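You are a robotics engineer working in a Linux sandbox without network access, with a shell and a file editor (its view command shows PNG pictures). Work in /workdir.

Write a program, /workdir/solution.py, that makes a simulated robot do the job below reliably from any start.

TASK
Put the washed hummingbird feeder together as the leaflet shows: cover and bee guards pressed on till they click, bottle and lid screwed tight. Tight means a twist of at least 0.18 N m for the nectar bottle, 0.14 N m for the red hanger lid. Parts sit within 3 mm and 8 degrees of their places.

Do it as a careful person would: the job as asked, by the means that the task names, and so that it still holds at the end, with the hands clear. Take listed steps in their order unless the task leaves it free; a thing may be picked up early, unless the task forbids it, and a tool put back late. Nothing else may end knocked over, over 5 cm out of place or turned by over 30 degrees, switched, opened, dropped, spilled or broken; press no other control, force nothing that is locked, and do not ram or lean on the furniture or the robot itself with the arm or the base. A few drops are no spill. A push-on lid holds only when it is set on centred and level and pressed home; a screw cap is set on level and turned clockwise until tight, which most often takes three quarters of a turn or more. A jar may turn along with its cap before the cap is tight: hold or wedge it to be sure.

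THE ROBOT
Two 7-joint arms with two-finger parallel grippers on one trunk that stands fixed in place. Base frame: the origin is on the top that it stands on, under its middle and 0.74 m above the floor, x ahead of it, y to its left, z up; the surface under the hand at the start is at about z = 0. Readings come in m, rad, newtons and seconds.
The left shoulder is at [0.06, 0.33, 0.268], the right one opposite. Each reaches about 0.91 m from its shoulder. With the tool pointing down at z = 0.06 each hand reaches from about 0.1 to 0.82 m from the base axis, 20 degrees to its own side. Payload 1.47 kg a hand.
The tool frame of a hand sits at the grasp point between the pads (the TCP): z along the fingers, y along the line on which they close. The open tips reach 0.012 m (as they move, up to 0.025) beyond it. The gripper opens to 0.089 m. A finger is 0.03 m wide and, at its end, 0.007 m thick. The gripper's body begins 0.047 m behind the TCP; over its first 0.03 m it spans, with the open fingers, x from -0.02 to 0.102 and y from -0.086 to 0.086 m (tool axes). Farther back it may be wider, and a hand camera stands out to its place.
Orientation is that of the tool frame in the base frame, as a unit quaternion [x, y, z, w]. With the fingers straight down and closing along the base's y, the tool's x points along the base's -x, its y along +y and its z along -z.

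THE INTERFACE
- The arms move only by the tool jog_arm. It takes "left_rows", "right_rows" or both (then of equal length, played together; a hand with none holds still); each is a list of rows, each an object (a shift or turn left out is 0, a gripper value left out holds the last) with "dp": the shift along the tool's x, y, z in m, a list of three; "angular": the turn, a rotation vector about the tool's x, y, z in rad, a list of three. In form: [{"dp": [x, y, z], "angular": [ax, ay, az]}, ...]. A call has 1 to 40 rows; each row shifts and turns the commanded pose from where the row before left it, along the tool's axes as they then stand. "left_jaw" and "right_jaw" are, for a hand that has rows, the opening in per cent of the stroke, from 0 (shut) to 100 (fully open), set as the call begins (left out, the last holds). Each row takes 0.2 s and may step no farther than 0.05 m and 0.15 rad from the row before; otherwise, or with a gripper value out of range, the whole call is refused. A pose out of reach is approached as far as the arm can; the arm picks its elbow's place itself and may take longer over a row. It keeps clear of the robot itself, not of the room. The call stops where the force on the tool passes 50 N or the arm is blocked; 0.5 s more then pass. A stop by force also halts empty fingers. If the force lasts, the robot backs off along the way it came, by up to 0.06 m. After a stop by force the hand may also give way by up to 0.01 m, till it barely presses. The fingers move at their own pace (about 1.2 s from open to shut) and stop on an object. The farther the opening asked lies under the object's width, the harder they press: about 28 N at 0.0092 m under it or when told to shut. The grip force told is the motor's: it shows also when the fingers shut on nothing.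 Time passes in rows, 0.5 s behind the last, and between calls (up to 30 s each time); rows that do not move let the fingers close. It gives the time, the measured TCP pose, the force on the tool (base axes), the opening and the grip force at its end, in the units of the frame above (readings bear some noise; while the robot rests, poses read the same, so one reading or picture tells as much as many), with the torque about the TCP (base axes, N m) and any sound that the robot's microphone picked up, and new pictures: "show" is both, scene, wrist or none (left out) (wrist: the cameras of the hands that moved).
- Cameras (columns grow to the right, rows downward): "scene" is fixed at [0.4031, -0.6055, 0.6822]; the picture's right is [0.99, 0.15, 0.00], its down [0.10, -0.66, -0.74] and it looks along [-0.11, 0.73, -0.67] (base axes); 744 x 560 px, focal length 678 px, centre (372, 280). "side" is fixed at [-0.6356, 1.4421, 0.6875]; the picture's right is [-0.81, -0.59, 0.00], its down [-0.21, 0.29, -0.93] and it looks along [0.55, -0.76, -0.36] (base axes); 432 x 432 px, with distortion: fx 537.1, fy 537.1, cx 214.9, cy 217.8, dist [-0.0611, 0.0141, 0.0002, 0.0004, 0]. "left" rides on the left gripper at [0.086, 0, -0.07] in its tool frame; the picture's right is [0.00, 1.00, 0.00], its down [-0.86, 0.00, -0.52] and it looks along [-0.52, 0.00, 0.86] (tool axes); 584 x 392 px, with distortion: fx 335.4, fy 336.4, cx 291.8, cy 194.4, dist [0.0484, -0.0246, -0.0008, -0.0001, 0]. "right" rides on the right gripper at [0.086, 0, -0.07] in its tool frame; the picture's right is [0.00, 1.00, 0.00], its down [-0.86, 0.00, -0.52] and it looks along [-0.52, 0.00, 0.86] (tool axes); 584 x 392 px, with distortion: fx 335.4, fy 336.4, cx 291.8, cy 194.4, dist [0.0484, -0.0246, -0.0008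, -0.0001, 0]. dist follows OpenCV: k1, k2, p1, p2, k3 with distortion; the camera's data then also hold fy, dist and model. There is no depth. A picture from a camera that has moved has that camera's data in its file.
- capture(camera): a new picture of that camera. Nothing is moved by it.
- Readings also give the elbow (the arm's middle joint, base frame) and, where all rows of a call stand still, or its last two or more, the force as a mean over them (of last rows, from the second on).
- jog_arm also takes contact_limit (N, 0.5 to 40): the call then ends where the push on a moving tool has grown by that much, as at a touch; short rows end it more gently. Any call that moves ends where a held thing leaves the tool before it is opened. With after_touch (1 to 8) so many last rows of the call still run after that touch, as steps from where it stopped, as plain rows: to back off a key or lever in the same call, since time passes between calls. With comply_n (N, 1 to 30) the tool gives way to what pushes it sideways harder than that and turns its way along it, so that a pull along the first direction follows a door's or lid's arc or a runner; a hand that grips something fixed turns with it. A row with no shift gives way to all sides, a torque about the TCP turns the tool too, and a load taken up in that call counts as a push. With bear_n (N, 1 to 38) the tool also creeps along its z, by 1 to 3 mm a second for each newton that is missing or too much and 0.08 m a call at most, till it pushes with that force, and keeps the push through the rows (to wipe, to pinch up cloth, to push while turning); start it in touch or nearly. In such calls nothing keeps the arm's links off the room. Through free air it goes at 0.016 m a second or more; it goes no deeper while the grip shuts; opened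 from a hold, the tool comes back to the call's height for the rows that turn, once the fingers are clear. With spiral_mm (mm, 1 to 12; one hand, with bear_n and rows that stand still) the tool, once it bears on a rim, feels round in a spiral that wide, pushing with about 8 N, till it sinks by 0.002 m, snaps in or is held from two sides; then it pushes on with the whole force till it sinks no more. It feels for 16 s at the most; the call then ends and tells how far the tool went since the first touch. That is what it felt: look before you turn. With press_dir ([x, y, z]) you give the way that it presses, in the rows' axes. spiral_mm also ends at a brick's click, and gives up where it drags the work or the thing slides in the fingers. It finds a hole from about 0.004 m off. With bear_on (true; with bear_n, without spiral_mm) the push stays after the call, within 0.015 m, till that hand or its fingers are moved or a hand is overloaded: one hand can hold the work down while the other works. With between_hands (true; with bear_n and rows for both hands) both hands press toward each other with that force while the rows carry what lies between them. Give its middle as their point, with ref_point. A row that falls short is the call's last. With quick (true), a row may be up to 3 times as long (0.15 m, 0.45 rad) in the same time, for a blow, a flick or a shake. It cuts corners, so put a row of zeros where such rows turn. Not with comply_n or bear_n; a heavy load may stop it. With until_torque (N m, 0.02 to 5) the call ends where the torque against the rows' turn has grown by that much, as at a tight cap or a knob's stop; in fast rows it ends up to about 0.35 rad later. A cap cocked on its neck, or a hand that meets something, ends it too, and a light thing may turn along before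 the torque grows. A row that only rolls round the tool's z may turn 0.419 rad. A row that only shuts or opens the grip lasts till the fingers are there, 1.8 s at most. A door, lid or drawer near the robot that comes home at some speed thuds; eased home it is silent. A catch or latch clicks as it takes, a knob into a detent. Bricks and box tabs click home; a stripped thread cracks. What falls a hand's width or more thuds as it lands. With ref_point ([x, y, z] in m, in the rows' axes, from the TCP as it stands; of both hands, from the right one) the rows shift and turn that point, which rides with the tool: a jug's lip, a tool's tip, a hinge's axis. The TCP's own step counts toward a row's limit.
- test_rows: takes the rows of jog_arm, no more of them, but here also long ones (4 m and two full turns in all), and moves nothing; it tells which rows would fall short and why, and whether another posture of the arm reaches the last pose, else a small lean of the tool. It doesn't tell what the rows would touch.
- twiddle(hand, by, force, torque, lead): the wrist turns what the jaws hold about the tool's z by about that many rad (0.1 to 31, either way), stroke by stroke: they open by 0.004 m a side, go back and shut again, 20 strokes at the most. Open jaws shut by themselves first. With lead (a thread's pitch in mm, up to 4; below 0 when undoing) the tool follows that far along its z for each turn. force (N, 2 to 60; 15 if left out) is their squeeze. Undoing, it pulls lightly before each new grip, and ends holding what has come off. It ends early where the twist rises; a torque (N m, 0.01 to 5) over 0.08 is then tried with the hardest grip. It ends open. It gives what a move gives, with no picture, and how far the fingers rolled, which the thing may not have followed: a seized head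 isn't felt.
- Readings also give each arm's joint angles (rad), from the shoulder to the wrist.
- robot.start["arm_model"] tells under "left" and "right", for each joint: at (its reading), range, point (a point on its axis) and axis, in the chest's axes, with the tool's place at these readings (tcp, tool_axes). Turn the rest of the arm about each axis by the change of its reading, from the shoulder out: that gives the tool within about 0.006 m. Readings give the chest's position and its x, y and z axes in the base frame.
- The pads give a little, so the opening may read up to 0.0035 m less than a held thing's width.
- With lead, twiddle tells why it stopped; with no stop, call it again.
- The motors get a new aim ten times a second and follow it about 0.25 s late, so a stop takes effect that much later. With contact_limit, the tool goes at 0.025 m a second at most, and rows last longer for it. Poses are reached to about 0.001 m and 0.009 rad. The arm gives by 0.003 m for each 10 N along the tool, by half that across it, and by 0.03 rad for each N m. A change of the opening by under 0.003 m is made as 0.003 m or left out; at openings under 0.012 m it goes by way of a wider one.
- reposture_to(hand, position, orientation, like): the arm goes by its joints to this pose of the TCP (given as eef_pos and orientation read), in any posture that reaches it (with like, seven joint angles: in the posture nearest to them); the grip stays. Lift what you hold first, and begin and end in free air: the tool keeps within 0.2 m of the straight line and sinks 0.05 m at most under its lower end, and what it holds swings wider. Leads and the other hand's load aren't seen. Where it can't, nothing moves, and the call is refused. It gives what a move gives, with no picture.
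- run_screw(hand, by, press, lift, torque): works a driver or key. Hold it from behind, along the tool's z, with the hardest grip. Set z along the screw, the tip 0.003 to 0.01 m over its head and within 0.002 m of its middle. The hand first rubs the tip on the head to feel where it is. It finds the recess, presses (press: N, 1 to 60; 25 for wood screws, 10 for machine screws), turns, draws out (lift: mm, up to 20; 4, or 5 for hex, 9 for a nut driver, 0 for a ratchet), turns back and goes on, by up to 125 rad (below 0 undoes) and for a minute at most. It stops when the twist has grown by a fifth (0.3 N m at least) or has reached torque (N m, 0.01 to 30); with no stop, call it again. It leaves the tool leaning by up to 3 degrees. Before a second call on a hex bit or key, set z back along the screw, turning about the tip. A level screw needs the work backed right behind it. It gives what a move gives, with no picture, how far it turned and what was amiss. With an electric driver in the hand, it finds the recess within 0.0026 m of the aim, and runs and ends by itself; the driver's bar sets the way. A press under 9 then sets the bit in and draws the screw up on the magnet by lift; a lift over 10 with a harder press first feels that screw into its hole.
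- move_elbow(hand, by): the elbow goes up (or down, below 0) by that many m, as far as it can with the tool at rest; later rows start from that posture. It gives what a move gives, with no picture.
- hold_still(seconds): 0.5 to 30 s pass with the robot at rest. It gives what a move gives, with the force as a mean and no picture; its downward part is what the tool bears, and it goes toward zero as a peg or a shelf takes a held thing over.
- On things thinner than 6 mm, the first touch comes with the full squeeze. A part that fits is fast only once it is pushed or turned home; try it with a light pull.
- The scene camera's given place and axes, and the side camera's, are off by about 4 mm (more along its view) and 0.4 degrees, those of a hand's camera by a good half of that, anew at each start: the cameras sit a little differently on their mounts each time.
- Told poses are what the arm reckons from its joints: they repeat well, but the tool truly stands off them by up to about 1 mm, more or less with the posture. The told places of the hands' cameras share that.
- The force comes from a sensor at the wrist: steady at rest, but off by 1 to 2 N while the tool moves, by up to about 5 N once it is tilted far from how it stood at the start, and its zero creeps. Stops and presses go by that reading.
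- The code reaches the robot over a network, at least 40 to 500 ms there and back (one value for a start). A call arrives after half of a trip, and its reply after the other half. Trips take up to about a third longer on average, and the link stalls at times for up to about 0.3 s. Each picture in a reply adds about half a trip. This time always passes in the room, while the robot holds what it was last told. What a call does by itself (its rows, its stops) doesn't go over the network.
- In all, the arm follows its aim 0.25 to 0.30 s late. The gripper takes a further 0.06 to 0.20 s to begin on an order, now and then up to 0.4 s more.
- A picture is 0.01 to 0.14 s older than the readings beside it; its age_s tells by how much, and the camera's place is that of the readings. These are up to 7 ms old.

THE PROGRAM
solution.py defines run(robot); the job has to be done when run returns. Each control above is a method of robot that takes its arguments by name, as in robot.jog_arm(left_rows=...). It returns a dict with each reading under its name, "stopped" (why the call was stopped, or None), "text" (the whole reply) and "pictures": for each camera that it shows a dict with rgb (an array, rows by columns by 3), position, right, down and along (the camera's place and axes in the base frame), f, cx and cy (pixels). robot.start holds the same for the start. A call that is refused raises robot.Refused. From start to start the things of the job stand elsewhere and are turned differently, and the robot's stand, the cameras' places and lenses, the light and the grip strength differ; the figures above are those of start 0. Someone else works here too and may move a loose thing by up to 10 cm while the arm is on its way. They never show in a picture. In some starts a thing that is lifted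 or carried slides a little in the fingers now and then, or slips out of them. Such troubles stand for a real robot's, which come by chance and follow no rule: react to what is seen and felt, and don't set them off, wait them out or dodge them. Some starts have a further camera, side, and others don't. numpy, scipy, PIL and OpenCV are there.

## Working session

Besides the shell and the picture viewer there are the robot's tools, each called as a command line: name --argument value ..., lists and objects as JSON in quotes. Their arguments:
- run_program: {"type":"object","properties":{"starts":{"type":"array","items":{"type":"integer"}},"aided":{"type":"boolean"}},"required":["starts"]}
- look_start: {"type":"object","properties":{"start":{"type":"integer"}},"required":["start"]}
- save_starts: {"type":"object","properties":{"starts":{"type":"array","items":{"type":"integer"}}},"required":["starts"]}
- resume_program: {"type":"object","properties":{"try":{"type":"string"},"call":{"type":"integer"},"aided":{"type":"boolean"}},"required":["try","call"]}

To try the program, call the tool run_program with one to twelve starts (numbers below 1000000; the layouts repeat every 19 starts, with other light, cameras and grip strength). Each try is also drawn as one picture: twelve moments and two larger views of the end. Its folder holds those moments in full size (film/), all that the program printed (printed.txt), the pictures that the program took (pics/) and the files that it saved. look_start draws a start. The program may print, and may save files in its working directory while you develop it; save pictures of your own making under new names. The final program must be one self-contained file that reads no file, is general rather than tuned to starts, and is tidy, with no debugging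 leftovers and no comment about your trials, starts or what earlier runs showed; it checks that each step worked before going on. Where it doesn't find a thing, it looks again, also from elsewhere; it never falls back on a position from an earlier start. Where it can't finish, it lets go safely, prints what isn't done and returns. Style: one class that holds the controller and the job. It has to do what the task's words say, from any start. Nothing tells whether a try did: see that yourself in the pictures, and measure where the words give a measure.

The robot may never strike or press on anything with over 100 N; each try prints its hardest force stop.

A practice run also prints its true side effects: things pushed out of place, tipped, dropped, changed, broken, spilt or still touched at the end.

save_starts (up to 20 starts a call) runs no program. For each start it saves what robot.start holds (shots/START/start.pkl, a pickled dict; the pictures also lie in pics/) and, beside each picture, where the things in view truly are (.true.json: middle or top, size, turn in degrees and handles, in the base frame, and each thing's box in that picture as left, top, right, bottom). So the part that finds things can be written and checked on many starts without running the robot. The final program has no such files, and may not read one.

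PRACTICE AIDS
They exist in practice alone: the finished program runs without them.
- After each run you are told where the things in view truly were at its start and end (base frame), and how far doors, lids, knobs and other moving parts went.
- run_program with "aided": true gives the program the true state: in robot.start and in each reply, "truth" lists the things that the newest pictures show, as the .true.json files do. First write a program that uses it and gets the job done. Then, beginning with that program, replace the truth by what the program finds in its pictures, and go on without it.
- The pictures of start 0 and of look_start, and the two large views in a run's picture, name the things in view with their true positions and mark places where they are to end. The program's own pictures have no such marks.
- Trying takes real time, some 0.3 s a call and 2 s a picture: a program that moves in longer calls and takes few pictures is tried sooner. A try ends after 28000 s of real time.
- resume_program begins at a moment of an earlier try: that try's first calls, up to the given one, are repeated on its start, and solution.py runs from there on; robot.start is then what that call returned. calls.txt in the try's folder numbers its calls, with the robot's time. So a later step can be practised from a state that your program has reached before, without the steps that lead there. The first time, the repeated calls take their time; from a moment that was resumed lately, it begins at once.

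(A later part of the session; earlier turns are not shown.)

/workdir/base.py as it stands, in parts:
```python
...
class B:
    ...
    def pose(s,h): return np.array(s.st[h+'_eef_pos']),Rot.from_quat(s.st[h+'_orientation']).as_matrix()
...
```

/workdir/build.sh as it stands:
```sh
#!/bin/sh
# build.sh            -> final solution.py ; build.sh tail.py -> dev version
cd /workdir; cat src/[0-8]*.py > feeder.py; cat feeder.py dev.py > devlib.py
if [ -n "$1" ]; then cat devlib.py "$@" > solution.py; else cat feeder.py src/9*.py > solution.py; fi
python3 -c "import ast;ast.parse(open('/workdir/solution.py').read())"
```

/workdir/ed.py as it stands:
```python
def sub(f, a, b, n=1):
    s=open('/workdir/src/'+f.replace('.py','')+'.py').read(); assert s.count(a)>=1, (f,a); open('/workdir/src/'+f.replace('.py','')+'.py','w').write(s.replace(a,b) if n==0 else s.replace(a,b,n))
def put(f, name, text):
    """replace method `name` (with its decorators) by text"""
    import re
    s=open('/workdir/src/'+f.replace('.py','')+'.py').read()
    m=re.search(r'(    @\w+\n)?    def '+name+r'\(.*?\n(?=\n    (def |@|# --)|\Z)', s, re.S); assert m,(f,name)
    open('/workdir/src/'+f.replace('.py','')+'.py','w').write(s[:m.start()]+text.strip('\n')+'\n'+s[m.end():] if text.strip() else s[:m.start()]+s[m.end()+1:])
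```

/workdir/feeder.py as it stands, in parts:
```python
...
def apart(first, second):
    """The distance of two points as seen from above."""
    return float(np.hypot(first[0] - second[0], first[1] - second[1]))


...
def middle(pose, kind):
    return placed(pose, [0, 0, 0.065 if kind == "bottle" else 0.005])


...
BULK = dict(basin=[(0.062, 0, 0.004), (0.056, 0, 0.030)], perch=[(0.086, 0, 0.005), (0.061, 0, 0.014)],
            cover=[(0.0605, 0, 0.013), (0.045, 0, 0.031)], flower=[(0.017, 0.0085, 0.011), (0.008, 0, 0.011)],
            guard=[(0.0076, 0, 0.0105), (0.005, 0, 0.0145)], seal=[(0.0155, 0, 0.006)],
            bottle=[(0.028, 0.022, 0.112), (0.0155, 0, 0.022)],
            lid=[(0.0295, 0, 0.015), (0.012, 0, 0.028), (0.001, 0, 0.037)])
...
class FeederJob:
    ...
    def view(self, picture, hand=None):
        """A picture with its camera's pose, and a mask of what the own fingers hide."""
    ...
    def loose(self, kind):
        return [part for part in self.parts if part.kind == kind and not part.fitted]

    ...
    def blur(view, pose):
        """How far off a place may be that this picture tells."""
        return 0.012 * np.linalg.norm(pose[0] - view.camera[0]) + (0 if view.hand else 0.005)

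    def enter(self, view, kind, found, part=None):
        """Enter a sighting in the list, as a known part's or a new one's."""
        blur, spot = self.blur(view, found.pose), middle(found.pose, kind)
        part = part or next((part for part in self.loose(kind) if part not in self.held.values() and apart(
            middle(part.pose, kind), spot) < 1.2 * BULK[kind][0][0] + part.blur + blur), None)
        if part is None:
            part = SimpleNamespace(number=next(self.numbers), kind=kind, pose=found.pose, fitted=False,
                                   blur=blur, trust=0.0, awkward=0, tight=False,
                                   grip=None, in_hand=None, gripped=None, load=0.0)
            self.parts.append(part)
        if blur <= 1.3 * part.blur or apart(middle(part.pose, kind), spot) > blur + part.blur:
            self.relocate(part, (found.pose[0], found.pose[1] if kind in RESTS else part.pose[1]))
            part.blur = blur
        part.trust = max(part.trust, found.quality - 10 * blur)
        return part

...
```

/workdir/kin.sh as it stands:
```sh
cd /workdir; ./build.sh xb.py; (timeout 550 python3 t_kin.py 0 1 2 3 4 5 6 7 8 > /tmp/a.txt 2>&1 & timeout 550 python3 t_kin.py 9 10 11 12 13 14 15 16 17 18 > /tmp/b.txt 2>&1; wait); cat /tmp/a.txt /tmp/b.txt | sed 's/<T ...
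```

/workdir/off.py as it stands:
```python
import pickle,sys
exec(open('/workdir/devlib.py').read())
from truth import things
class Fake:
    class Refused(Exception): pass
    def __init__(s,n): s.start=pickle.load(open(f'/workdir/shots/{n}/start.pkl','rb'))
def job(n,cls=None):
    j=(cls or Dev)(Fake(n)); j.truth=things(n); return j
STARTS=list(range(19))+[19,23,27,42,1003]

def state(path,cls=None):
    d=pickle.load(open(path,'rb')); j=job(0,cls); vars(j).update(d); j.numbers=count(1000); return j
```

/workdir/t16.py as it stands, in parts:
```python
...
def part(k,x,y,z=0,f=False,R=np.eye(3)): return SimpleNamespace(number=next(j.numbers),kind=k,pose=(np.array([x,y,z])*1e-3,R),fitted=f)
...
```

```bash
cd /workdir; python3 - <<'EOF'
from ed import *
sub('40_find','''        """How far off a place may be that this picture tells."""
        return 0.012 * np.linalg.norm(pose[0] - view.camera[0]) + (0 if view.hand else 0.005)''','''        """How far off a place may be that this picture tells; a fixed camera may look on at a slant."""
        distance = np.linalg.norm(pose[0] - view.camera[0])
        return 0.012 * distance if view.hand else 0.012 * distance ** 2 / view.camera[0][2] + 0.005''')
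sub('40_find','''        part = part or next((part for part in self.loose(kind) if part not in self.held.values() and apart(
            middle(part.pose, kind), spot) < 1.2 * BULK[kind][0][0] + part.blur + blur), None)
''','''        part = part or min((part for part in self.loose(kind) if part not in self.held.values()
                            and offset(part) < 1.2 * BULK[kind][0][0] + part.blur + blur), key=offset, default=None)
''')
sub('40_find','''as a known part's or a new one's."""
''','''as a known part's or a new one's."""
        def offset(part):
            return apart(middle(part.pose, kind), spot)

''')
sub('40_find','''or apart(middle(part.pose, kind), spot) > blur + part.blur:''','''or offset(part) > blur + part.blur:''')
EOF
grep -n "blur" src/*.py | cut -c1-170; cat t_kin.py | head -80
```

```text
src/40_find.py:124:        return part.trust > 0.5 and part.blur < 0.008
src/40_find.py:182:        blur = self.blur(view, part.pose)
src/40_find.py:183:        known = self.fit(view, part.kind, part.pose, part.blur + blur)
src/40_find.py:184:        if known.seen > 0.5 and known.quality < 0.6 and blur < 1.5 * part.blur + 0.006:
src/40_find.py:192:    def blur(view, pose):
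src/40_find.py:202:        blur, spot = self.blur(view, found.pose), middle(found.pose, kind)
src/40_find.py:204:                            and offset(part) < 1.2 * BULK[kind][0][0] + part.blur + blur), key=offset, default=None)
src/40_find.py:207:                                   blur=blur, trust=0.0, awkward=0, tight=False,
src/40_find.py:210:        if blur <= 1.3 * part.blur or offset(part) > blur + part.blur:
src/40_find.py:212:            part.blur = blur
src/40_find.py:213:        part.trust = max(part.trust, found.quality - 10 * blur)
src/50_hold.py:77:        part.pose, part.blur = found.pose, self.blur(view, found.pose)
src/50_hold.py:157:            return slopes - cv2.blur(slopes, (1, 13))
src/50_hold.py:220:        part.pose, part.blur = settled(part.kind, part.pose), 0.007
src/60_steps.py:26:        anchor.blur = self.blur(view, found.pose)
exec(open('/workdir/off.py').read())
AX={}
def bottle_yaw(n):
    j=job(n); best=None
    for c in('left','right','scene'):
        v=j.view(j.readings['pictures'][c],c if c in HANDS else None); m=j.fit_unturned(v,'bottle',np.array(j.true('bottle')[0]['centre']))
        if best is None or m.quality*m.seen>best.quality*best.seen: best=m
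    return best.pose
class K(FeederJob):
    def __init__(s,robot,n,shift=None):
        super().__init__(robot); s.n=n; s.out=[]; s.hops=0; s.worst=(1,''); s.where=''
    def setq(s,h,q):
        p,R=s.forward(h,q)[0]; s.readings[h+'_eef_pos']=p; s.readings[h+'_orientation']=Rotation.from_matrix(R).as_quat(); s.readings[h+'_joint angles']=q
    def note(s,h):
        b=s.robot_balls(h); o=s.between(b,s.robot_balls(HANDS[h=='left'])); w=(s.from_leaflet(b[:,:3])-b[:,3]).min(); st=s.between(b[3:],s.stand)
        for v,t in((o-.02,'other'),(w+(s.hops<1),'leaf'),(st,'stand')):
            if v<s.worst[0]: s.worst=(round(float(v),3),t,s.where)
    def swing(s,h,q):
        for a in s.sweep(s.joints(h),q): s.setq(h,a); s.note(h)
        s.hops+=1; return True
    def jog(s,h,pose=None,gap=None,**o):
        if gap is not None: s.readings[h+'_finger_gap']=max(gap,s.width if gap<.027 and s.width and not(gap in(.02,.022,.014,.024)) else 0)
        if pose is not None:
            q=s.solve(h,pose,near=s.joints(h))
            if q is None: s.out.append(f'JOGFAIL({s.where})'); return
            s.setq(h,q); s.note(h)
    width=0
    def roll(s,h,a,step,**o):
        q=s.joints(h); q[6]+=a*np.sign(s.forward(h,q)[2][6]@s.tool(h)[1][:,2])
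        if abs(q[6])>3.0: s.out.append('J7!')
        s.swing(h,q); s.hops-=1; return 'x'
    def look(s,h,pose=None,**o): s.jog(h,pose); return SimpleNamespace(tool=s.tool(h))
    open_look=look
    def survey(s): pass
    def orient(s):
        d=job(s.n); T=[t for t in d.truth if t['name']=='leaflet'][0]; s.note_leaflet((np.r_[T['centre'][:2],0],turn(T['yaw']*DEGREE*UP))); s.parts=[]
        for k in COUNT:
            for t in d.true(k): s.parts.append(SimpleNamespace(number=next(s.numbers),kind=k,pose=bottle_yaw(s.n) if k=='bottle' else d.true_pose(t),fitted=False,blur=0,trust=1,in_hand=None,tight=False,awkward=0))
        if os.environ.get('TOP'):
            rng=np.random.default_rng(s.n)
            for p in s.parts:
                if p.kind in RIGHTING and rng.random()<.6: p.pose=resting(p.kind,p.pose[0],tipped(rng.uniform(0,6.28),rng.choice(RESTS[p.kind][1:])*DEGREE))
        s.tabletop+=[x for h in HANDS for x in (s.shoulder(h),s.tool(h)[0])]+[p.pose[0] for p in s.parts]+list(placed(s.leaflet, grid((-1, 1), (0,), (0,)) * LEAFLET))
        if len(s.parts)!=14: s.out.append(f'only{len(s.parts)}')
        for spot in ((.3,.1,0),(.7,0,0),(.4,-.3,0),(.1,.2,0)):
            if s.from_leaflet(np.array([spot]))[0]>0 and s.inspect(np.array(spot)) is None: s.out.append(f'nopeer{spot}')
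    def search(s,done,near,within=2): return done()
    def forget(s,p): pass
    def notice(s,v): return []
    def refine_leaflet(s,v): pass
    def measure(s,v,p): s.width=grip_for(p.kind,p.pose).width; s.where=p.kind
    def measure_feeder(s,v): return True
    def is_seated(s,v,p): return True
    def take_hold(s,*a): pass
    def check_hold(s,*a): return True
    def fit(s,v,k,pose,*a): return SimpleNamespace(pose=pose,quality=1,seen=1)
    def spokes(s,v,pose): return pose
    def press(s,*a): return True
    def sink(s,part): s.lift(s.holder(part),SEATS[part.kind].stop-s.height(part))
    def screw_in(s,h,k): s.roll(h,4.4,0); s.roll(h,-4.4,0); s.lift(h,SCREWS[k.kind].palm-s.tool(h)[0][2])
    def tighten(s,*a): pass
    def pick(s,part,hands,direct):
        r=super().pick(part,hands,direct)
        if r:
            h=s.holder(part); t=dg(np.arccos(-s.tool(h)[1][2,2]))
            s.out.append(f"{part.kind[:2]}{h[0].upper()}"+('' if direct=='fit' else f'[{direct[0]}{t:.0f}]'))
        return r
    def put_down(s,part,*a):
        p=s.carried(part)[0]; super().put_down(part,*a); s.out.append(f'>{dg(np.arccos(part.pose[1][2,2].clip(-1,1))):.0f}' if part.kind in RIGHTING else '>')
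    def report(s,t): s.out.append('<'+t+'>')
for n in map(int,sys.argv[1:] or range(19)):
    t0=time.time(); k=K(Fake(n),n); k.run(); print(n,f'{time.time()-t0:.0f}s hops{k.hops}',k.worst,' '.join(k.out),flush=True)
```

```bash
cd /workdir; sh kin.sh | cut -c1-260; TOP=1 sh kin.sh | cut -c1-330
```

```text
0 6s hops59 (0.008, 'leaf', 'flower') peL coL flL flL flL flL guL guR guR guR seR boR liR OK
1 6s hops58 (0.019, 'leaf', 'flower') baL > peL coR flL flL flL flL guL guL guL guL seL boR liL OK
2 8s hops65 (-0.018, 'other', 'bottle') peL coL flL flL flL flL guL guL guL guR[m0] >0 guL seL boR[m0] > boL liL OK
3 5s hops56 (0.019, 'leaf', 'guard') peL coL flL flL flL flL guL guL guL guL seL boL liL OK
4 10s hops74 (0.017, 'leaf', 'guard') baR > peL coR[m33] > coR flR flL flL flL guL[m12] >0 guL guL guL guL seL boR liL[m33] >0 liL OK
5 5s hops62 (0.012, 'leaf', 'flower') peL coL flL flL flR flL guL guL guR guL seL boL[m0] > boL liL OK
6 10s hops63 (0.016, 'leaf', 'flower') peL coL flL flL flL flR guL guL guL[m12] >0 guL guL[m45] >0 guL seR[m22] >0 seR boR liR OK
7 6s hops66 (0.018, 'stand', 'bottle') peR coR flL flL flL flL guL guL guR guR seR boR liR OK
8 6s hops60 (0.02, 'stand', 'lid') peL coL flR[m0] >0 flL flL flL flL guL guL guL guL seL boR[m0] > boL liL OK
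9 9s hops70 (0.012, 'leaf', 'guard') peL coR flR flR flR flR guL guR guL guL[m22] >0 guL seR boR[m0] > boR liL OK
10 6s hops69 (0.034, 'leaf', 'flower') baL > peL coR flR flL flL flL guL guL guL guL seL boR liR OK
11 10s hops79 (0.013, 'other', 'lid') peL[m0] > peR coR flR flL[m0] >0 flR flL[m0] >0 flR flL[m0] >0 flR guR guR guR guR seR boR liR OK
12 10s hops79 (0.011, 'other', 'guard') baL > peL coL flL flL flL flL guL guL guR[m0] >0 guL guL seL[m55] >0 seL boR[m0] > boL liL OK
13 11s hops74 (-0.003, 'other', 'flower') peL coL flL flR flR flR guR guL guL[m33] >0 guL guL[m33] >0 guL seL[m22] >0 seL boR liR OK
14 15s hops67 (0.007, 'other', 'flower') peL coL flL flL flL flR[m45] >0 flL guL guL guL guL seR[m12] >0 seR boL liL OK
15 10s hops70 (0.0, 'leaf', '') peL[m22] > peL coL flL flL flL flR[m22] >0 flR guR guR guL guL seL boR liR OK
16 6s hops60 (0.028, 'stand', 'seal') baL > peL coR[m0] > coL flL flL flL flL guL guL guL guL seL boL liL OK
17 5s hops57 (0.014, 'leaf', 'flower') peL coL flL flL flL flL guL guL guL guR seR boR liL OK
18 8s hops69 (0.005, 'stand', 'guard') baL > peL coL flL flL flL flL guL guL guL[m55] >0 guL guR seR boL liR OK
0 13s hops113 (0.008, 'leaf', 'flower') peL coL flL[r55] >0 flL flL[r55] >0 flL flL flL guL[m0] >140 guR[r55] >90 guR[r45] >0 guR[r55] >90 guR[r55] >0 guR guR guR guR seR[m0] >90 seL[r45] >0 seL boL liL[r45] >90 liL[r45] >0 liL OK
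1 9s hops106 (0.019, 'leaf', 'flower') baL > peL coR flL flL[r55] >0 flL flL[r55] >0 flL flL[r55] >0 flL guL guL guL[r55] >90 guL[r45] >0 guL guL[r55] >90 guL[r55] >0 guL seL[m0] >90 seL[r55] >0 seL boR liR[r55] >0 liR OK
2 10s hops90 (-0.018, 'other', 'bottle') peL coL flL[r55] >0 flL flL flL[r55] >0 flL flL guL guL[r45] >90 guL[r55] >0 guL guR[r55] >0 guL guL[r55] >90 guL[r55] >0 guL seL boR[m0] > boL liL OK
3 12s hops108 (0.018, 'stand', 'guard') peL coL flR[r55] >0 flL flL flL[r55] >0 flL flL[r55] >0 flL guL[r55] >90 guL[r55] >90 guL[r45] >0 guL guL[r55] >90 guL[r45] >0 guL guL[r55] >0 guL guL seL[r55] >0 seL boL liL OK
4 14s hops98 (0.012, 'leaf', 'lid') baR > peL coR[m33] > coR flR[r55] >0 flL flL flL[r55] >0 flL flR[r55] >0 flR guR[r55] >90 guL[r45] >0 guL guL guL guL[r45] >0 guL seL boR liL[r55] >0 liL OK
5 10s hops89 (0.013, 'leaf', 'flower') peL coL flL flL[r55] >0 flL flR[r55] >0 flR flL guL[r55] >90 guL[r45] >0 guL guL guR[r55] >90 guR[r55] >0 guR guL seL boL[m0] > boL liL OK
6 13s hops94 (0.015, 'leaf', 'flower') peL coL flR[r55] >0 flR flR flL flL[r55] >0 flL guL[r45] >0 guL guL guL[r55] >0 guL guL[r55] >90 guL[r55] >0 guL seR[m22] >0 seR boR liR[r55] >0 liR OK
7 10s hops90 (0.009, 'leaf', 'guard') peR coR flR[r55] >0 flR flR flR flR guR[r55] >90 guR[r45] >0 guR guR[r45] >90 guR[r55] >0 guR guR guR[r55] >90 guR[r55] >0 guR seR[r55] >0 seR boR liR OK
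8 13s hops106 (0.02, 'stand', 'lid') peL coL flR[m0] >0 flL[r55] >0 flL flL flL[r55] >0 flL flL[r55] >0 flL guL[m0] >90 guL[r45] >0 guL[r55] >90 guL guL[r55] >0 guL guL[r45] >0 guL guL[m0] >140 guL[r45] >90 guL[r45] >0 guL seL[m0] >90 seL[r55] >0 seL boL[m0] > boL liL OK
9 11s hops91 (0.012, 'leaf', 'guard') peL coR flR flR flR flR[r55] >0 flR guL guR guL guL[m22] >140 guL[r55] >90 guL[r55] >0 guL seL[r55] >0 seL boR[m0] > boR liL OK
10 9s hops106 (0.022, 'leaf', 'guard') baL > peL coR flR[r55] >0 flR flL[r55] >0 flL flL flL[r55] >0 flL guL guL[r45] >90 guL[r45] >0 guL guL[r55] >90 guL[r45] >0 guL guL seL boR liR OK
11 15s hops124 (0.0, 'other', 'guard') peL[m0] > peR coR flR flL[r55] >0 flR flL[m0] >0 flR flL[r55] >0 flR guR guR guR[r55] >90 guR[r55] >0 guR guR[m0] >140 guR[r45] >90 guR[r45] >0 guR seL[r55] >0 seR boR liR OK
12 16s hops118 (0.01, 'other', 'lid') baL > peL coL flL[r55] >0 flL[r55] >0 flL flL flL[r55] >0 flL flL guL[r55] >0 guL[r55] >90 guL guR[r55] >0 guR[r45] >90 guR[r55] >0 guL guL guL[m0] >90 guL[r55] >0 guL seL[m55] >0 seL boL[m0] > boL liL[m0] >90 liL[r55] >0 liL OK
13 15s hops99 (-0.003, 'other', 'flower') peL coL flL flR flR[r55] >0 flR flR guR guL[m0] >140 guL[r45] >90 guL[r55] >0 guL guL[r55] >90 guL[r55] >0 guL guL[m33] >0 guL seL[m22] >90 seR[r45] >0 seR boR liR OK
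14 27s hops121 (0.003, 'other', 'flower') peL coL flL flL flL[r55] >0 flL flR[m45] >0 flL guL guL[r55] >90 guL[r45] >0 guL guL[m0] >140 guL[r45] >90 guL[r55] >0 guL guL[m0] >140 guL[r55] >90 guL[r45] >0 guL seR[m12] >90 seR[r55] >0 seR boL liL[m0] >90 liL[r55] >0 liL OK
15 16s hops103 (0.0, 'leaf', '') peL[m22] > peL coL flL[r55] >0 flR flL flL flR[r55] >0 flR guR guR[r55] >90 guL guL[r45] >0 guL guL seR[m0] >90 seR[r55] >0 seR boR liR[r45] >0 liR OK
16 9s hops92 (0.011, 'leaf', 'flower') baL > peL coR[m0] > coL flL[r55] >0 flL flL[r55] >0 flL[r55] >0 flL flL flL guL guL guL[r55] >90 guL[r45] >0 guL guL[r55] >90 guL[r55] >0 guL seL boL liL OK
17 8s hops78 (0.013, 'leaf', 'guard') peL coL flL[r55] >0 flL flL[r55] >0 flL flL[r55] >0 flL flL guL guL guL[r55] >0 guL guR[r55] >0 guR seR boR liR[r55] >0 liR OK
18 13s hops104 (-0.001, 'other', 'guard') baL > peL coL flL[r55] >0 flL flL[r55] >0 flL flL flL[r55] >0 flL guL[r45] >0 guL guL guL[m55] >0 guL guR[r55] >90 guL[r55] >0 guL seL boL liR[r55] >90 liL[r55] >0 liR OK
```

```bash
cd /workdir; ./build.sh xr.py; cp -r src src_036
```

```text
(no output)
```

run_program --starts '[312,313,314,315,316,317,318,319,322,303,300,304]' --aided true

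```text
start 312: the program ran to its end; ended at 973 s after 436 calls; force stops 0; side effects: none; picture: runs/036_start312/film.png
truly, at the start (base frame, m): nectar basin middle [0.36, 0.25, 0.015], turned -90.0 degrees; green perch ring middle [0.2, 0.485, 0.006], turned -100.0 degrees; white feeder flower middle [0.416, 0.361, 0.006], turned 168.0 degrees; white feeder flower middle [0.449, 0.552, 0.006], turned 27.0 degrees; white feeder flower middle [0.252, 0.289, 0.006], turned -174.0 degrees; white feeder flower middle [0.402, 0.473, 0.006], turned -70.0 degrees; black seal ring middle [0.297, -0.094, 0.003], turned 36.0 degrees; red basin cover middle [0.316, 0.09, 0.016], turned -119.0 degrees; yellow bee guard middle [0.473, 0.302, 0.007], turned -84.0 degrees; yellow bee guard middle [0.522, 0.034, 0.007], turned 37.0 degrees; yellow bee guard middle [0.131, 0.091, 0.007], turned 93.0 degrees; yellow bee guard middle [0.496, 0.249, 0.007], turned 145.0 degrees; nectar bottle middle [0.404, -0.112, 0.028], turned 168.0 degrees; red hanger lid middle [0.144, -0.022, 0.018], turned -30.0 degrees; leaflet middle [0.692, 0.203, 0.133], turned -92.0 degrees
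truly, at the end (base frame, m): nectar basin middle [0.403, 0.237, 0.015], turned -92.0 degrees; green perch ring middle [0.403, 0.238, 0.01], turned -100.0 degrees; white feeder flower middle [0.437, 0.26, 0.04], turned 142.0 degrees; white feeder flower middle [0.427, 0.204, 0.04], turned -56.0 degrees; white feeder flower middle [0.38, 0.271, 0.04], turned 124.0 degrees; white feeder flower middle [0.369, 0.214, 0.04], turned -1.0 degrees; black seal ring middle [0.403, 0.237, 0.037], turned 64.0 degrees; red basin cover middle [0.403, 0.237, 0.038], turned -101.0 degrees; yellow bee guard middle [0.437, 0.26, 0.053], turned -167.0 degrees; yellow bee guard middle [0.37, 0.214, 0.053], turned 116.0 degrees; yellow bee guard middle [0.427, 0.203, 0.053], turned 125.0 degrees; yellow bee guard middle [0.38, 0.271, 0.053], turned -136.0 degrees; nectar bottle middle [0.403, 0.237, 0.096], turned -100.0 degrees; red hanger lid middle [0.403, 0.237, 0.16], turned -31.0 degrees
Setback in placing flower 4 of 4: the flower has moved
Setback in placing flower 4 of 4: the flower is no longer where it was
The feeder is put together.

start 313: the program ran to its end; ended at 985 s after 438 calls; force stops 0; side effects: none; picture: runs/036_start313/film.png
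truly, at the start (base frame, m): nectar basin middle [0.476, 0.024, 0.015], turned 8.0 degrees; green perch ring middle [0.26, -0.086, 0.006], turned -70.0 degrees; white feeder flower middle [0.333, 0.08, 0.006], turned -174.0 degrees; white feeder flower middle [0.18, 0.059, 0.006], turned -81.0 degrees; white feeder flower middle [0.269, 0.08, 0.006], turned -59.0 degrees; white feeder flower middle [0.263, 0.139, 0.006], turned 164.0 degrees; black seal ring middle [0.648, -0.083, 0.003], turned -9.0 degrees; red basin cover middle [0.509, -0.148, 0.016], turned -83.0 degrees; yellow bee guard middle [0.462, 0.162, 0.007], turned -77.0 degrees; yellow bee guard middle [0.233, 0.192, 0.007], turned -30.0 degrees; yellow bee guard middle [0.709, 0.218, 0.007], turned -179.0 degrees; yellow bee guard middle [0.823, 0.105, 0.007], turned 164.0 degrees; nectar bottle middle [0.661, -0.217, 0.028], turned -133.0 degrees; red hanger lid middle [0.651, 0.057, 0.018], turned 49.0 degrees; leaflet middle [0.474, 0.351, 0.133], turned 0.0 degrees
truly, at the end (base frame, m): nectar basin middle [0.507, 0.039, 0.015], turned 4.0 degrees; green perch ring middle [0.507, 0.04, 0.01], turned -71.0 degrees; white feeder flower middle [0.543, 0.019, 0.04], turned -136.0 degrees; white feeder flower middle [0.488, 0.003, 0.04], turned -10.0 degrees; white feeder flower middle [0.527, 0.075, 0.04], turned -118.0 degrees; white feeder flower middle [0.471, 0.059, 0.04], turned 79.0 degrees; black seal ring middle [0.507, 0.038, 0.037], turned 4.0 degrees; red basin cover middle [0.507, 0.039, 0.038], turned -74.0 degrees; yellow bee guard middle [0.543, 0.02, 0.053], turned -74.0 degrees; yellow bee guard middle [0.471, 0.059, 0.053], turned -103.0 degrees; yellow bee guard middle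 [0.527, 0.075, 0.053], turned 95.0 degrees; yellow bee guard middle [0.487, 0.003, 0.053], turned 74.0 degrees; nectar bottle middle [0.507, 0.039, 0.096], turned -37.0 degrees; red hanger lid middle [0.507, 0.039, 0.16], turned 46.0 degrees; leaflet middle [0.474, 0.351, 0.133], turned 0.0 degrees
The feeder is put together.

start 314: the program ran to its end; ended at 759 s after 371 calls; force stops 0; side effects: none; picture: runs/036_start314/film.png
truly, at the start (base frame, m): nectar basin middle [0.351, 0.26, 0.015], turned -92.0 degrees; green perch ring middle [0.272, 0.451, 0.006], turned -166.0 degrees; white feeder flower middle [0.427, 0.614, 0.006], turned -41.0 degrees; white feeder flower middle [0.552, 0.498, 0.006], turned 70.0 degrees; white feeder flower middle [0.514, 0.048, 0.006], turned 27.0 degrees; white feeder flower middle [0.491, 0.606, 0.006], turned 170.0 degrees; black seal ring middle [0.453, 0.225, 0.003], turned 8.0 degrees; red basin cover middle [0.195, 0.116, 0.016], turned 81.0 degrees; yellow bee guard middle [0.477, 0.323, 0.007], turned 104.0 degrees; yellow bee guard middle [0.556, 0.205, 0.007], turned -136.0 degrees; yellow bee guard middle [0.346, 0.078, 0.007], turned -76.0 degrees; yellow bee guard middle [0.299, -0.122, 0.007], turned 71.0 degrees; nectar bottle middle [0.494, -0.066, 0.028], turned 122.0 degrees; red hanger lid middle [0.382, 0.141, 0.018], turned 110.0 degrees; leaflet middle [0.718, 0.233, 0.133], turned -86.0 degrees
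truly, at the end (base frame, m): nectar basin middle [0.292, -0.041, 0.015], turned -89.0 degrees; green perch ring middle [0.292, -0.04, 0.01], turned -163.0 degrees; white feeder flower middle [0.276, -0.078, 0.04], turned -114.0 degrees; white feeder flower middle [0.255, -0.024, 0.04], turned 155.0 degrees; white feeder flower middle [0.309, -0.003, 0.04], turned 66.0 degrees; white feeder flower middle [0.329, -0.057, 0.04], turned 85.0 degrees; black seal ring middle [0.453, 0.225, 0.003], turned 8.0 degrees; red basin cover middle [0.292, -0.041, 0.038], turned 111.0 degrees; yellow bee guard middle [0.477, 0.323, 0.007], turned 104.0 degrees; yellow bee guard middle [0.28, -0.18, 0.007], turned -121.0 degrees; yellow bee guard middle [0.309, -0.003, 0.053], turned -84.0 degrees; yellow bee guard middle [0.255, -0.024, 0.053], turned -19.0 degrees; nectar bottle middle [0.494, -0.066, 0.028], turned 122.0 degrees; red hanger lid middle [0.382, 0.141, 0.018], turned 110.0 degrees
Setback in placing flower 2 of 4: the flower has slid in the fingers
Setback in placing guard 3 of 4: the guard has slid in the fingers
Setback in placing guard 3 of 4: the guard has slid in the fingers
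Setback in placing guard 3 of 4: the guard does not go into its place
Setback in placing guard 3 of 4: the guard does not go into its place
Setback in placing guard 3 of 4: the guard does not go into its place
Not done: placing guard 3 of 4, placing guard 4 of 4, placing seal 1 of 1, placing bottle 1 of 1, screwing the bottle tight, placing lid 1 of 1, screwing the lid tight

start 315: the program ran to its end; ended at 1016 s after 491 calls; force stops 0; side effects: none; picture: runs/036_start315/film.png
truly, at the start (base frame, m): nectar basin middle [0.237, 0.156, 0.015], turned 47.0 degrees; green perch ring middle [0.334, 0.407, 0.006], turned -2.0 degrees; white feeder flower middle [0.508, 0.419, 0.006], turned -103.0 degrees; white feeder flower middle [0.415, 0.106, 0.006], turned -26.0 degrees; white feeder flower middle [0.459, 0.309, 0.006], turned -72.0 degrees; white feeder flower middle [0.521, 0.336, 0.006], turned 124.0 degrees; black seal ring middle [0.382, -0.167, 0.003], turned 34.0 degrees; red basin cover middle [0.272, -0.055, 0.016], turned -172.0 degrees; yellow bee guard middle [0.521, 0.139, 0.007], turned -148.0 degrees; yellow bee guard middle [0.477, 0.155, 0.007], turned -24.0 degrees; yellow bee guard middle [0.484, -0.012, 0.007], turned -136.0 degrees; yellow bee guard middle [0.147, -0.052, 0.007], turned 163.0 degrees; nectar bottle middle [0.227, -0.204, 0.028], turned -126.0 degrees; red hanger lid middle [0.496, -0.107, 0.018], turned -142.0 degrees; leaflet middle [0.669, 0.204, 0.133], turned -93.0 degrees
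truly, at the end (base frame, m): nectar basin middle [0.253, 0.203, 0.015], turned 49.0 degrees; green perch ring middle [0.252, 0.202, 0.01], turned 1.0 degrees; white feeder flower middle [0.223, 0.174, 0.04], turned -27.0 degrees; white feeder flower middle [0.281, 0.173, 0.04], turned 26.0 degrees; white feeder flower middle [0.282, 0.231, 0.04], turned 8.0 degrees; white feeder flower middle [0.224, 0.232, 0.04], turned -154.0 degrees; black seal ring middle [0.253, 0.204, 0.037], turned 75.0 degrees; red basin cover middle [0.253, 0.203, 0.038], turned 179.0 degrees; yellow bee guard middle [0.224, 0.232, 0.053], turned -74.0 degrees; yellow bee guard middle [0.281, 0.173, 0.053], turned 65.0 degrees; yellow bee guard middle [0.224, 0.174, 0.053], turned -46.0 degrees; yellow bee guard middle [0.282, 0.231, 0.053], turned 102.0 degrees; nectar bottle middle [0.253, 0.203, 0.096], turned -115.0 degrees; red hanger lid middle [0.253, 0.203, 0.16], turned -141.0 degrees
Setback in placing flower 3 of 4: the flower is out of reach
The feeder is put together.

start 316: the program ran to its end; ended at 1676 s after 724 calls; force stops 0; side effects: none; picture: runs/036_start316/film.png
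truly, at the start (base frame, m): nectar basin middle [0.387, 0.323, 0.015], turned -172.0 degrees; green perch ring middle [0.14, 0.492, 0.006], turned 78.0 degrees; white feeder flower middle [0.439, 0.517, 0.006], turned 22.0 degrees; white feeder flower middle [0.394, 0.575, 0.006], turned 121.0 degrees; white feeder flower middle [0.46, 0.462, 0.006], turned -167.0 degrees; white feeder flower middle [0.338, 0.208, 0.006], turned -151.0 degrees; black seal ring middle [0.082, -0.046, 0.003], turned 142.0 degrees; red basin cover middle [0.272, 0.074, 0.016], turned -105.0 degrees; yellow bee guard middle [0.29, 0.305, 0.007], turned 122.0 degrees; yellow bee guard middle [0.204, 0.235, 0.007], turned 59.0 degrees; yellow bee guard middle [0.487, 0.287, 0.007], turned -120.0 degrees; yellow bee guard middle [0.45, 0.05, 0.007], turned 177.0 degrees; nectar bottle middle [0.463, -0.065, 0.028], turned -135.0 degrees; red hanger lid middle [0.218, -0.173, 0.018], turned -148.0 degrees; leaflet middle [0.653, 0.289, 0.133], turned -97.0 degrees
truly, at the end (base frame, m): nectar basin middle [0.437, 0.37, 0.015], turned -171.0 degrees; green perch ring middle [0.437, 0.371, 0.01], turned 78.0 degrees; white feeder flower middle [0.416, 0.405, 0.04], turned -59.0 degrees; white feeder flower middle [0.458, 0.335, 0.04], turned -167.0 degrees; white feeder flower middle [0.472, 0.391, 0.04], turned 176.0 degrees; white feeder flower middle [0.402, 0.349, 0.04], turned -77.0 degrees; black seal ring middle [0.438, 0.369, 0.037], turned -119.0 degrees; red basin cover middle [0.437, 0.37, 0.038], turned -104.0 degrees; yellow bee guard middle [0.416, 0.405, 0.053], turned 33.0 degrees; yellow bee guard middle [0.402, 0.349, 0.053], turned 87.0 degrees; yellow bee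 guard middle [0.472, 0.391, 0.053], turned -44.0 degrees; yellow bee guard middle [0.458, 0.335, 0.053], turned -109.0 degrees; nectar bottle middle [0.437, 0.37, 0.096], turned -72.0 degrees; red hanger lid middle [0.437, 0.37, 0.16], turned -169.0 degrees
Setback in placing guard 4 of 4: the guard slipped out of the left hand
Setback in placing guard 4 of 4: the fingers did not get hold of the guard
Setback in placing guard 4 of 4: the fingers did not get hold of the guard
Setback in placing guard 4 of 4: the fingers did not get hold of the guard
Setback in placing seal 1 of 1: the seal slipped out of the left hand
The feeder is put together.

start 317: the program ran to its end; ended at 935 s after 463 calls; force stops 0; side effects: none; picture: runs/036_start317/film.png
truly, at the start (base frame, m): nectar basin middle [0.477, 0.044, 0.015], turned -93.0 degrees; green perch ring middle [0.221, -0.13, 0.006], turned -144.0 degrees; white feeder flower middle [0.104, 0.157, 0.006], turned -171.0 degrees; white feeder flower middle [0.229, 0.138, 0.006], turned -63.0 degrees; white feeder flower middle [0.404, -0.07, 0.006], turned 38.0 degrees; white feeder flower middle [0.21, 0.214, 0.006], turned -180.0 degrees; black seal ring middle [0.751, -0.011, 0.003], turned -76.0 degrees; red basin cover middle [0.637, 0.002, 0.016], turned 11.0 degrees; yellow bee guard middle [0.835, 0.117, 0.007], turned 45.0 degrees; yellow bee guard middle [0.515, -0.157, 0.007], turned -18.0 degrees; yellow bee guard middle [0.836, 0.016, 0.007], turned -130.0 degrees; yellow bee guard middle [0.693, 0.141, 0.007], turned -61.0 degrees; nectar bottle middle [0.559, -0.218, 0.028], turned -5.0 degrees; red hanger lid middle [0.699, -0.19, 0.018], turned -34.0 degrees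; leaflet middle [0.519, 0.335, 0.133], turned -4.0 degrees
truly, at the end (base frame, m): nectar basin middle [0.507, 0.059, 0.015], turned -91.0 degrees; green perch ring middle [0.507, 0.059, 0.01], turned -142.0 degrees; white feeder flower middle [0.5, 0.019, 0.04], turned -99.0 degrees; white feeder flower middle [0.513, 0.099, 0.04], turned -134.0 degrees; white feeder flower middle [0.547, 0.053, 0.04], turned 101.0 degrees; white feeder flower middle [0.466, 0.065, 0.04], turned 172.0 degrees; black seal ring middle [0.507, 0.059, 0.037], turned -69.0 degrees; red basin cover middle [0.507, 0.059, 0.038], turned 36.0 degrees; yellow bee guard middle [0.5, 0.019, 0.053], turned -55.0 degrees; yellow bee guard middle [0.547, 0.053, 0.053], turned 64.0 degrees; yellow bee guard middle [0.466, 0.065, 0.053], turned -98.0 degrees; yellow bee guard middle [0.513, 0.1, 0.053], turned -115.0 degrees; nectar bottle middle [0.507, 0.059, 0.096], turned -47.0 degrees; red hanger lid middle [0.507, 0.059, 0.16], turned -36.0 degrees; leaflet middle [0.519, 0.335, 0.133], turned -4.0 degrees
Setback in placing flower 4 of 4: the flower is no longer where it was
The feeder is put together.

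start 318: the program ran to its end; ended at 986 s after 507 calls; force stops 0; side effects: none; picture: runs/036_start318/film.png
truly, at the start (base frame, m): nectar basin middle [0.368, 0.025, 0.015], turned 95.0 degrees; green perch ring middle [0.162, -0.103, 0.006], turned 87.0 degrees; white feeder flower middle [0.073, 0.212, 0.006], turned -167.0 degrees; white feeder flower middle [0.151, 0.042, 0.006], turned -170.0 degrees; white feeder flower middle [0.274, 0.161, 0.006], turned 135.0 degrees; white feeder flower middle [0.408, 0.205, 0.006], turned 166.0 degrees; black seal ring middle [0.764, -0.18, 0.003], turned 123.0 degrees; red basin cover middle [0.598, -0.063, 0.016], turned -53.0 degrees; yellow bee guard middle [0.228, 0.143, 0.007], turned 5.0 degrees; yellow bee guard middle [0.654, 0.105, 0.007], turned 3.0 degrees; yellow bee guard middle [0.239, 0.033, 0.007], turned -99.0 degrees; yellow bee guard middle [0.525, 0.191, 0.007], turned -33.0 degrees; nectar bottle middle [0.532, 0.088, 0.028], turned 166.0 degrees; red hanger lid middle [0.643, 0.179, 0.018], turned 2.0 degrees; leaflet middle [0.424, 0.363, 0.133], turned 1.0 degrees
truly, at the end (base frame, m): nectar basin middle [0.398, 0.005, 0.015], turned 87.0 degrees; green perch ring middle [0.398, 0.005, 0.01], turned 82.0 degrees; white feeder flower middle [0.364, -0.019, 0.04], turned -108.0 degrees; white feeder flower middle [0.374, 0.038, 0.04], turned -127.0 degrees; white feeder flower middle [0.422, -0.028, 0.04], turned -162.0 degrees; white feeder flower middle [0.431, 0.029, 0.04], turned -180.0 degrees; black seal ring middle [0.397, 0.004, 0.037], turned 96.0 degrees; red basin cover middle [0.398, 0.005, 0.038], turned -99.0 degrees; yellow bee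 guard middle [0.431, 0.029, 0.053], turned -94.0 degrees; yellow bee guard middle [0.365, -0.019, 0.053], turned -94.0 degrees; yellow bee guard middle [0.422, -0.028, 0.053], turned 162.0 degrees; yellow bee guard middle [0.373, 0.038, 0.053], turned -87.0 degrees; nectar bottle middle [0.398, 0.005, 0.096], turned 172.0 degrees; red hanger lid middle [0.398, 0.005, 0.16], turned -2.0 degrees; leaflet middle [0.424, 0.363, 0.133], turned 1.0 degrees
Setback in placing flower 1 of 4: the flower has slid in the fingers
Setback in placing flower 4 of 4: the flower has slid in the fingers
Setback in placing seal 1 of 1: the fingers did not get hold of the seal
Setback in placing seal 1 of 1: the fingers did not get hold of the seal
The feeder is put together.

start 319: the program ran to its end; ended at 955 s after 428 calls; force stops 0; side effects: none; picture: runs/036_start319/film.png
truly, at the start (base frame, m): nectar basin middle [0.55, -0.01, 0.015], turned 180.0 degrees; green perch ring middle [0.82, 0.063, 0.006], turned 75.0 degrees; white feeder flower middle [0.667, -0.019, 0.006], turned 127.0 degrees; white feeder flower middle [0.665, 0.041, 0.006], turned 48.0 degrees; white feeder flower middle [0.82, -0.164, 0.006], turned -107.0 degrees; white feeder flower middle [0.438, 0.02, 0.006], turned 51.0 degrees; black seal ring middle [0.136, -0.071, 0.003], turned -11.0 degrees; red basin cover middle [0.355, 0.228, 0.016], turned -142.0 degrees; yellow bee guard middle [0.657, 0.105, 0.007], turned 35.0 degrees; yellow bee guard middle [0.454, 0.068, 0.007], turned 128.0 degrees; yellow bee guard middle [0.356, 0.035, 0.007], turned -127.0 degrees; yellow bee guard middle [0.446, -0.047, 0.007], turned -80.0 degrees; nectar bottle middle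 [0.473, -0.154, 0.028], turned 28.0 degrees; red hanger lid middle [0.279, 0.068, 0.018], turned -170.0 degrees; leaflet middle [0.654, -0.366, 0.133], turned 175.0 degrees
truly, at the end (base frame, m): nectar basin middle [0.581, -0.005, 0.015], turned 174.0 degrees; green perch ring middle [0.581, -0.004, 0.01], turned 68.0 degrees; white feeder flower middle [0.618, 0.013, 0.04], turned 169.0 degrees; white feeder flower middle [0.544, -0.023, 0.04], turned 62.0 degrees; white feeder flower middle [0.599, -0.042, 0.04], turned -28.0 degrees; white feeder flower middle [0.563, 0.032, 0.04], turned 8.0 degrees; black seal ring middle [0.581, -0.004, 0.037], turned -35.0 degrees; red basin cover middle [0.581, -0.005, 0.038], turned -109.0 degrees; yellow bee guard middle [0.544, -0.023, 0.053], turned -32.0 degrees; yellow bee guard middle [0.563, 0.032, 0.053], turned 33.0 degrees; yellow bee guard middle [0.599, -0.042, 0.053], turned 138.0 degrees; yellow bee guard middle [0.618, 0.013, 0.053], turned -69.0 degrees; nectar bottle middle [0.581, -0.005, 0.096], turned -66.0 degrees; red hanger lid middle [0.581, -0.005, 0.16], turned -171.0 degrees; leaflet middle [0.654, -0.366, 0.133], turned 175.0 degrees
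The feeder is put together.

start 322: the program ran to its end; ended at 1066 s after 578 calls; force stops 0; side effects: none; picture: runs/036_start322/film.png
truly, at the start (base frame, m): nectar basin middle [0.287, 0.285, 0.015], turned -115.0 degrees; green perch ring middle [0.509, 0.361, 0.006], turned -124.0 degrees; white feeder flower middle [0.337, -0.013, 0.006], turned 19.0 degrees; white feeder flower middle [0.252, 0.042, 0.006], turned 19.0 degrees; white feeder flower middle [0.541, 0.088, 0.006], turned 141.0 degrees; white feeder flower middle [0.512, -0.073, 0.006], turned -86.0 degrees; black seal ring middle [0.336, -0.137, 0.003], turned 178.0 degrees; red basin cover middle [0.235, -0.162, 0.016], turned -1.0 degrees; yellow bee guard middle [0.455, 0.206, 0.007], turned 49.0 degrees; yellow bee guard middle [0.367, -0.322, 0.007], turned -80.0 degrees; yellow bee guard middle [0.465, -0.082, 0.007], turned 9.0 degrees; yellow bee guard middle [0.084, -0.245, 0.007], turned -125.0 degrees; nectar bottle middle [0.45, -0.206, 0.028], turned 10.0 degrees; red hanger lid middle [0.468, -0.346, 0.018], turned -109.0 degrees; leaflet middle [0.719, 0.0, 0.133], turned -90.0 degrees
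truly, at the end (base frame, m): nectar basin middle [0.341, 0.192, 0.015], turned -111.0 degrees; green perch ring middle [0.34, 0.192, 0.01], turned -116.0 degrees; white feeder flower middle [0.327, 0.23, 0.04], turned 110.0 degrees; white feeder flower middle [0.379, 0.206, 0.04], turned -16.0 degrees; white feeder flower middle [0.302, 0.178, 0.04], turned -124.0 degrees; white feeder flower middle [0.354, 0.153, 0.04], turned 2.0 degrees; black seal ring middle [0.606, 0.09, 0.015], turned -172.0 degrees; red basin cover middle [0.341, 0.192, 0.038], turned -25.0 degrees; yellow bee guard middle [0.379, 0.206, 0.053], turned 137.0 degrees; yellow bee guard middle [0.354, 0.153, 0.053], turned 0.0 degrees; yellow bee guard middle [0.327, 0.231, 0.053], turned -57.0 degrees; yellow bee guard middle [0.302, 0.178, 0.053], turned -165.0 degrees; nectar bottle middle [0.45, -0.206, 0.028], turned 10.0 degrees; red hanger lid middle [0.468, -0.346, 0.018], turned -109.0 degrees
Setback in placing guard 2 of 4: the guard has moved
Setback in placing guard 2 of 4: the guard is no longer where it was
Setback in placing seal 1 of 1: the seal slipped out of the right hand
Setback in placing seal 1 of 1: the seal is out of reach
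Setback in placing seal 1 of 1: the seal is out of reach
Setback in placing seal 1 of 1: the seal is no longer where it was
Setback in placing seal 1 of 1: the fingers did not get hold of the seal
Not done: placing seal 1 of 1, placing bottle 1 of 1, screwing the bottle tight, placing lid 1 of 1, screwing the lid tight

start 303: the program ran to its end; ended at 1029 s after 500 calls; force stops 0; side effects: none; picture: runs/036_start303/film.png
truly, at the start (base frame, m): nectar basin middle [0.287, 0.285, 0.015], turned -115.0 degrees; green perch ring middle [0.509, 0.361, 0.006], turned -124.0 degrees; white feeder flower middle [0.337, -0.013, 0.006], turned 19.0 degrees; white feeder flower middle [0.252, 0.042, 0.006], turned 19.0 degrees; white feeder flower middle [0.541, 0.088, 0.006], turned 141.0 degrees; white feeder flower middle [0.512, -0.073, 0.006], turned -86.0 degrees; black seal ring middle [0.336, -0.137, 0.003], turned 178.0 degrees; red basin cover middle [0.235, -0.162, 0.016], turned -1.0 degrees; yellow bee guard middle [0.455, 0.206, 0.007], turned 49.0 degrees; yellow bee guard middle [0.367, -0.322, 0.007], turned -80.0 degrees; yellow bee guard middle [0.465, -0.082, 0.007], turned 9.0 degrees; yellow bee guard middle [0.084, -0.245, 0.007], turned -125.0 degrees; nectar bottle middle [0.45, -0.206, 0.028], turned 10.0 degrees; red hanger lid middle [0.468, -0.346, 0.018], turned -109.0 degrees; leaflet middle [0.719, 0.0, 0.133], turned -90.0 degrees
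truly, at the end (base frame, m): nectar basin middle [0.36, 0.204, 0.015], turned -124.0 degrees; green perch ring middle [0.359, 0.203, 0.01], turned -132.0 degrees; white feeder flower middle [0.358, 0.245, 0.04], turned 93.0 degrees; white feeder flower middle [0.4, 0.205, 0.04], turned 40.0 degrees; white feeder flower middle [0.319, 0.202, 0.04], turned -142.0 degrees; white feeder flower middle [0.362, 0.162, 0.04], turned -159.0 degrees; black seal ring middle [0.36, 0.204, 0.037], turned -147.0 degrees; red basin cover middle [0.36, 0.204, 0.038], turned -42.0 degrees; yellow bee guard middle [0.401, 0.206, 0.053], turned 53.0 degrees; yellow bee guard middle [0.362, 0.163, 0.053], turned -49.0 degrees; yellow bee guard middle [0.358, 0.245, 0.053], turned 88.0 degrees; yellow bee guard middle [0.319, 0.202, 0.053], turned 178.0 degrees; nectar bottle middle [0.36, 0.204, 0.096], turned -4.0 degrees; red hanger lid middle [0.36, 0.204, 0.16], turned -117.0 degrees
Setback in placing flower 4 of 4: the flower has slid in the fingers
The feeder is put together.

start 300: the program ran to its end; ended at 1165 s after 525 calls; force stops 0; side effects: none; picture: runs/036_start300/film.png
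truly, at the start (base frame, m): nectar basin middle [0.55, -0.01, 0.015], turned 180.0 degrees; green perch ring middle [0.82, 0.063, 0.006], turned 75.0 degrees; white feeder flower middle [0.667, -0.019, 0.006], turned 127.0 degrees; white feeder flower middle [0.665, 0.041, 0.006], turned 48.0 degrees; white feeder flower middle [0.82, -0.164, 0.006], turned -107.0 degrees; white feeder flower middle [0.438, 0.02, 0.006], turned 51.0 degrees; black seal ring middle [0.136, -0.071, 0.003], turned -11.0 degrees; red basin cover middle [0.355, 0.228, 0.016], turned -142.0 degrees; yellow bee guard middle [0.657, 0.105, 0.007], turned 35.0 degrees; yellow bee guard middle [0.454, 0.068, 0.007], turned 128.0 degrees; yellow bee guard middle [0.356, 0.035, 0.007], turned -127.0 degrees; yellow bee guard middle [0.446, -0.047, 0.007], turned -80.0 degrees; nectar bottle middle [0.473, -0.154, 0.028], turned 28.0 degrees; red hanger lid middle [0.279, 0.068, 0.018], turned -170.0 degrees; leaflet middle [0.654, -0.366, 0.133], turned 175.0 degrees
truly, at the end (base frame, m): nectar basin middle [0.577, 0.005, 0.015], turned 179.0 degrees; green perch ring middle [0.577, 0.006, 0.01], turned 72.0 degrees; white feeder flower middle [0.614, 0.024, 0.04], turned 169.0 degrees; white feeder flower middle [0.559, 0.042, 0.04], turned -28.0 degrees; white feeder flower middle [0.595, -0.032, 0.04], turned -173.0 degrees; white feeder flower middle [0.54, -0.012, 0.04], turned 134.0 degrees; black seal ring middle [0.576, 0.006, 0.037], turned -34.0 degrees; red basin cover middle [0.577, 0.005, 0.038], turned -109.0 degrees; yellow bee guard middle [0.54, -0.013, 0.053], turned 59.0 degrees; yellow bee guard middle [0.559, 0.042, 0.053], turned -146.0 degrees; yellow bee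 guard middle [0.595, -0.032, 0.053], turned -42.0 degrees; yellow bee guard middle [0.614, 0.023, 0.053], turned -69.0 degrees; nectar bottle middle [0.577, 0.005, 0.096], turned -62.0 degrees; red hanger lid middle [0.577, 0.005, 0.16], turned 174.0 degrees; leaflet middle [0.654, -0.366, 0.133], turned 175.0 degrees
Setback in placing flower 2 of 4: the flower has moved
Setback in placing flower 2 of 4: the flower is no longer where it was
The feeder is put together.

start 304: the program ran to its end; ended at 932 s after 411 calls; force stops 0; side effects: none; picture: runs/036_start304/film.png
truly, at the start (base frame, m): nectar basin middle [0.337, 0.223, 0.015], turned -179.0 degrees; green perch ring middle [0.305, 0.481, 0.006], turned 153.0 degrees; white feeder flower middle [0.612, 0.371, 0.006], turned -92.0 degrees; white feeder flower middle [0.546, 0.143, 0.006], turned 68.0 degrees; white feeder flower middle [0.411, 0.095, 0.006], turned -109.0 degrees; white feeder flower middle [0.485, 0.15, 0.006], turned -168.0 degrees; black seal ring middle [0.291, -0.121, 0.003], turned -90.0 degrees; red basin cover middle [0.173, -0.177, 0.016], turned 18.0 degrees; yellow bee guard middle [0.571, -0.023, 0.007], turned 49.0 degrees; yellow bee guard middle [0.476, 0.076, 0.007], turned 107.0 degrees; yellow bee guard middle [0.168, 0.212, 0.007], turned 10.0 degrees; yellow bee guard middle [0.286, 0.094, 0.007], turned -125.0 degrees; nectar bottle middle [0.358, 0.013, 0.028], turned 18.0 degrees; red hanger lid middle [0.498, 0.009, 0.018], turned -105.0 degrees; leaflet middle [0.712, 0.108, 0.133], turned -86.0 degrees
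truly, at the end (base frame, m): nectar basin middle [0.35, 0.248, 0.015], turned 179.0 degrees; green perch ring middle [0.351, 0.248, 0.01], turned 149.0 degrees; white feeder flower middle [0.359, 0.208, 0.04], turned -77.0 degrees; white feeder flower middle [0.31, 0.239, 0.04], turned -24.0 degrees; white feeder flower middle [0.39, 0.256, 0.04], turned -59.0 degrees; white feeder flower middle [0.342, 0.288, 0.04], turned 102.0 degrees; black seal ring middle [0.35, 0.248, 0.037], turned -137.0 degrees; red basin cover middle [0.35, 0.248, 0.038], turned 58.0 degrees; yellow bee guard middle [0.359, 0.208, 0.053], turned 86.0 degrees; yellow bee guard middle [0.31, 0.239, 0.053], turned -165.0 degrees; yellow bee guard middle [0.341, 0.288, 0.053], turned 53.0 degrees; yellow bee guard middle [0.39, 0.257, 0.053], turned -38.0 degrees; nectar bottle middle [0.35, 0.248, 0.096], turned -47.0 degrees; red hanger lid middle [0.35, 0.248, 0.16], turned -105.0 degrees
Setback in placing perch 1 of 1: the perch has moved
The feeder is put together.
```

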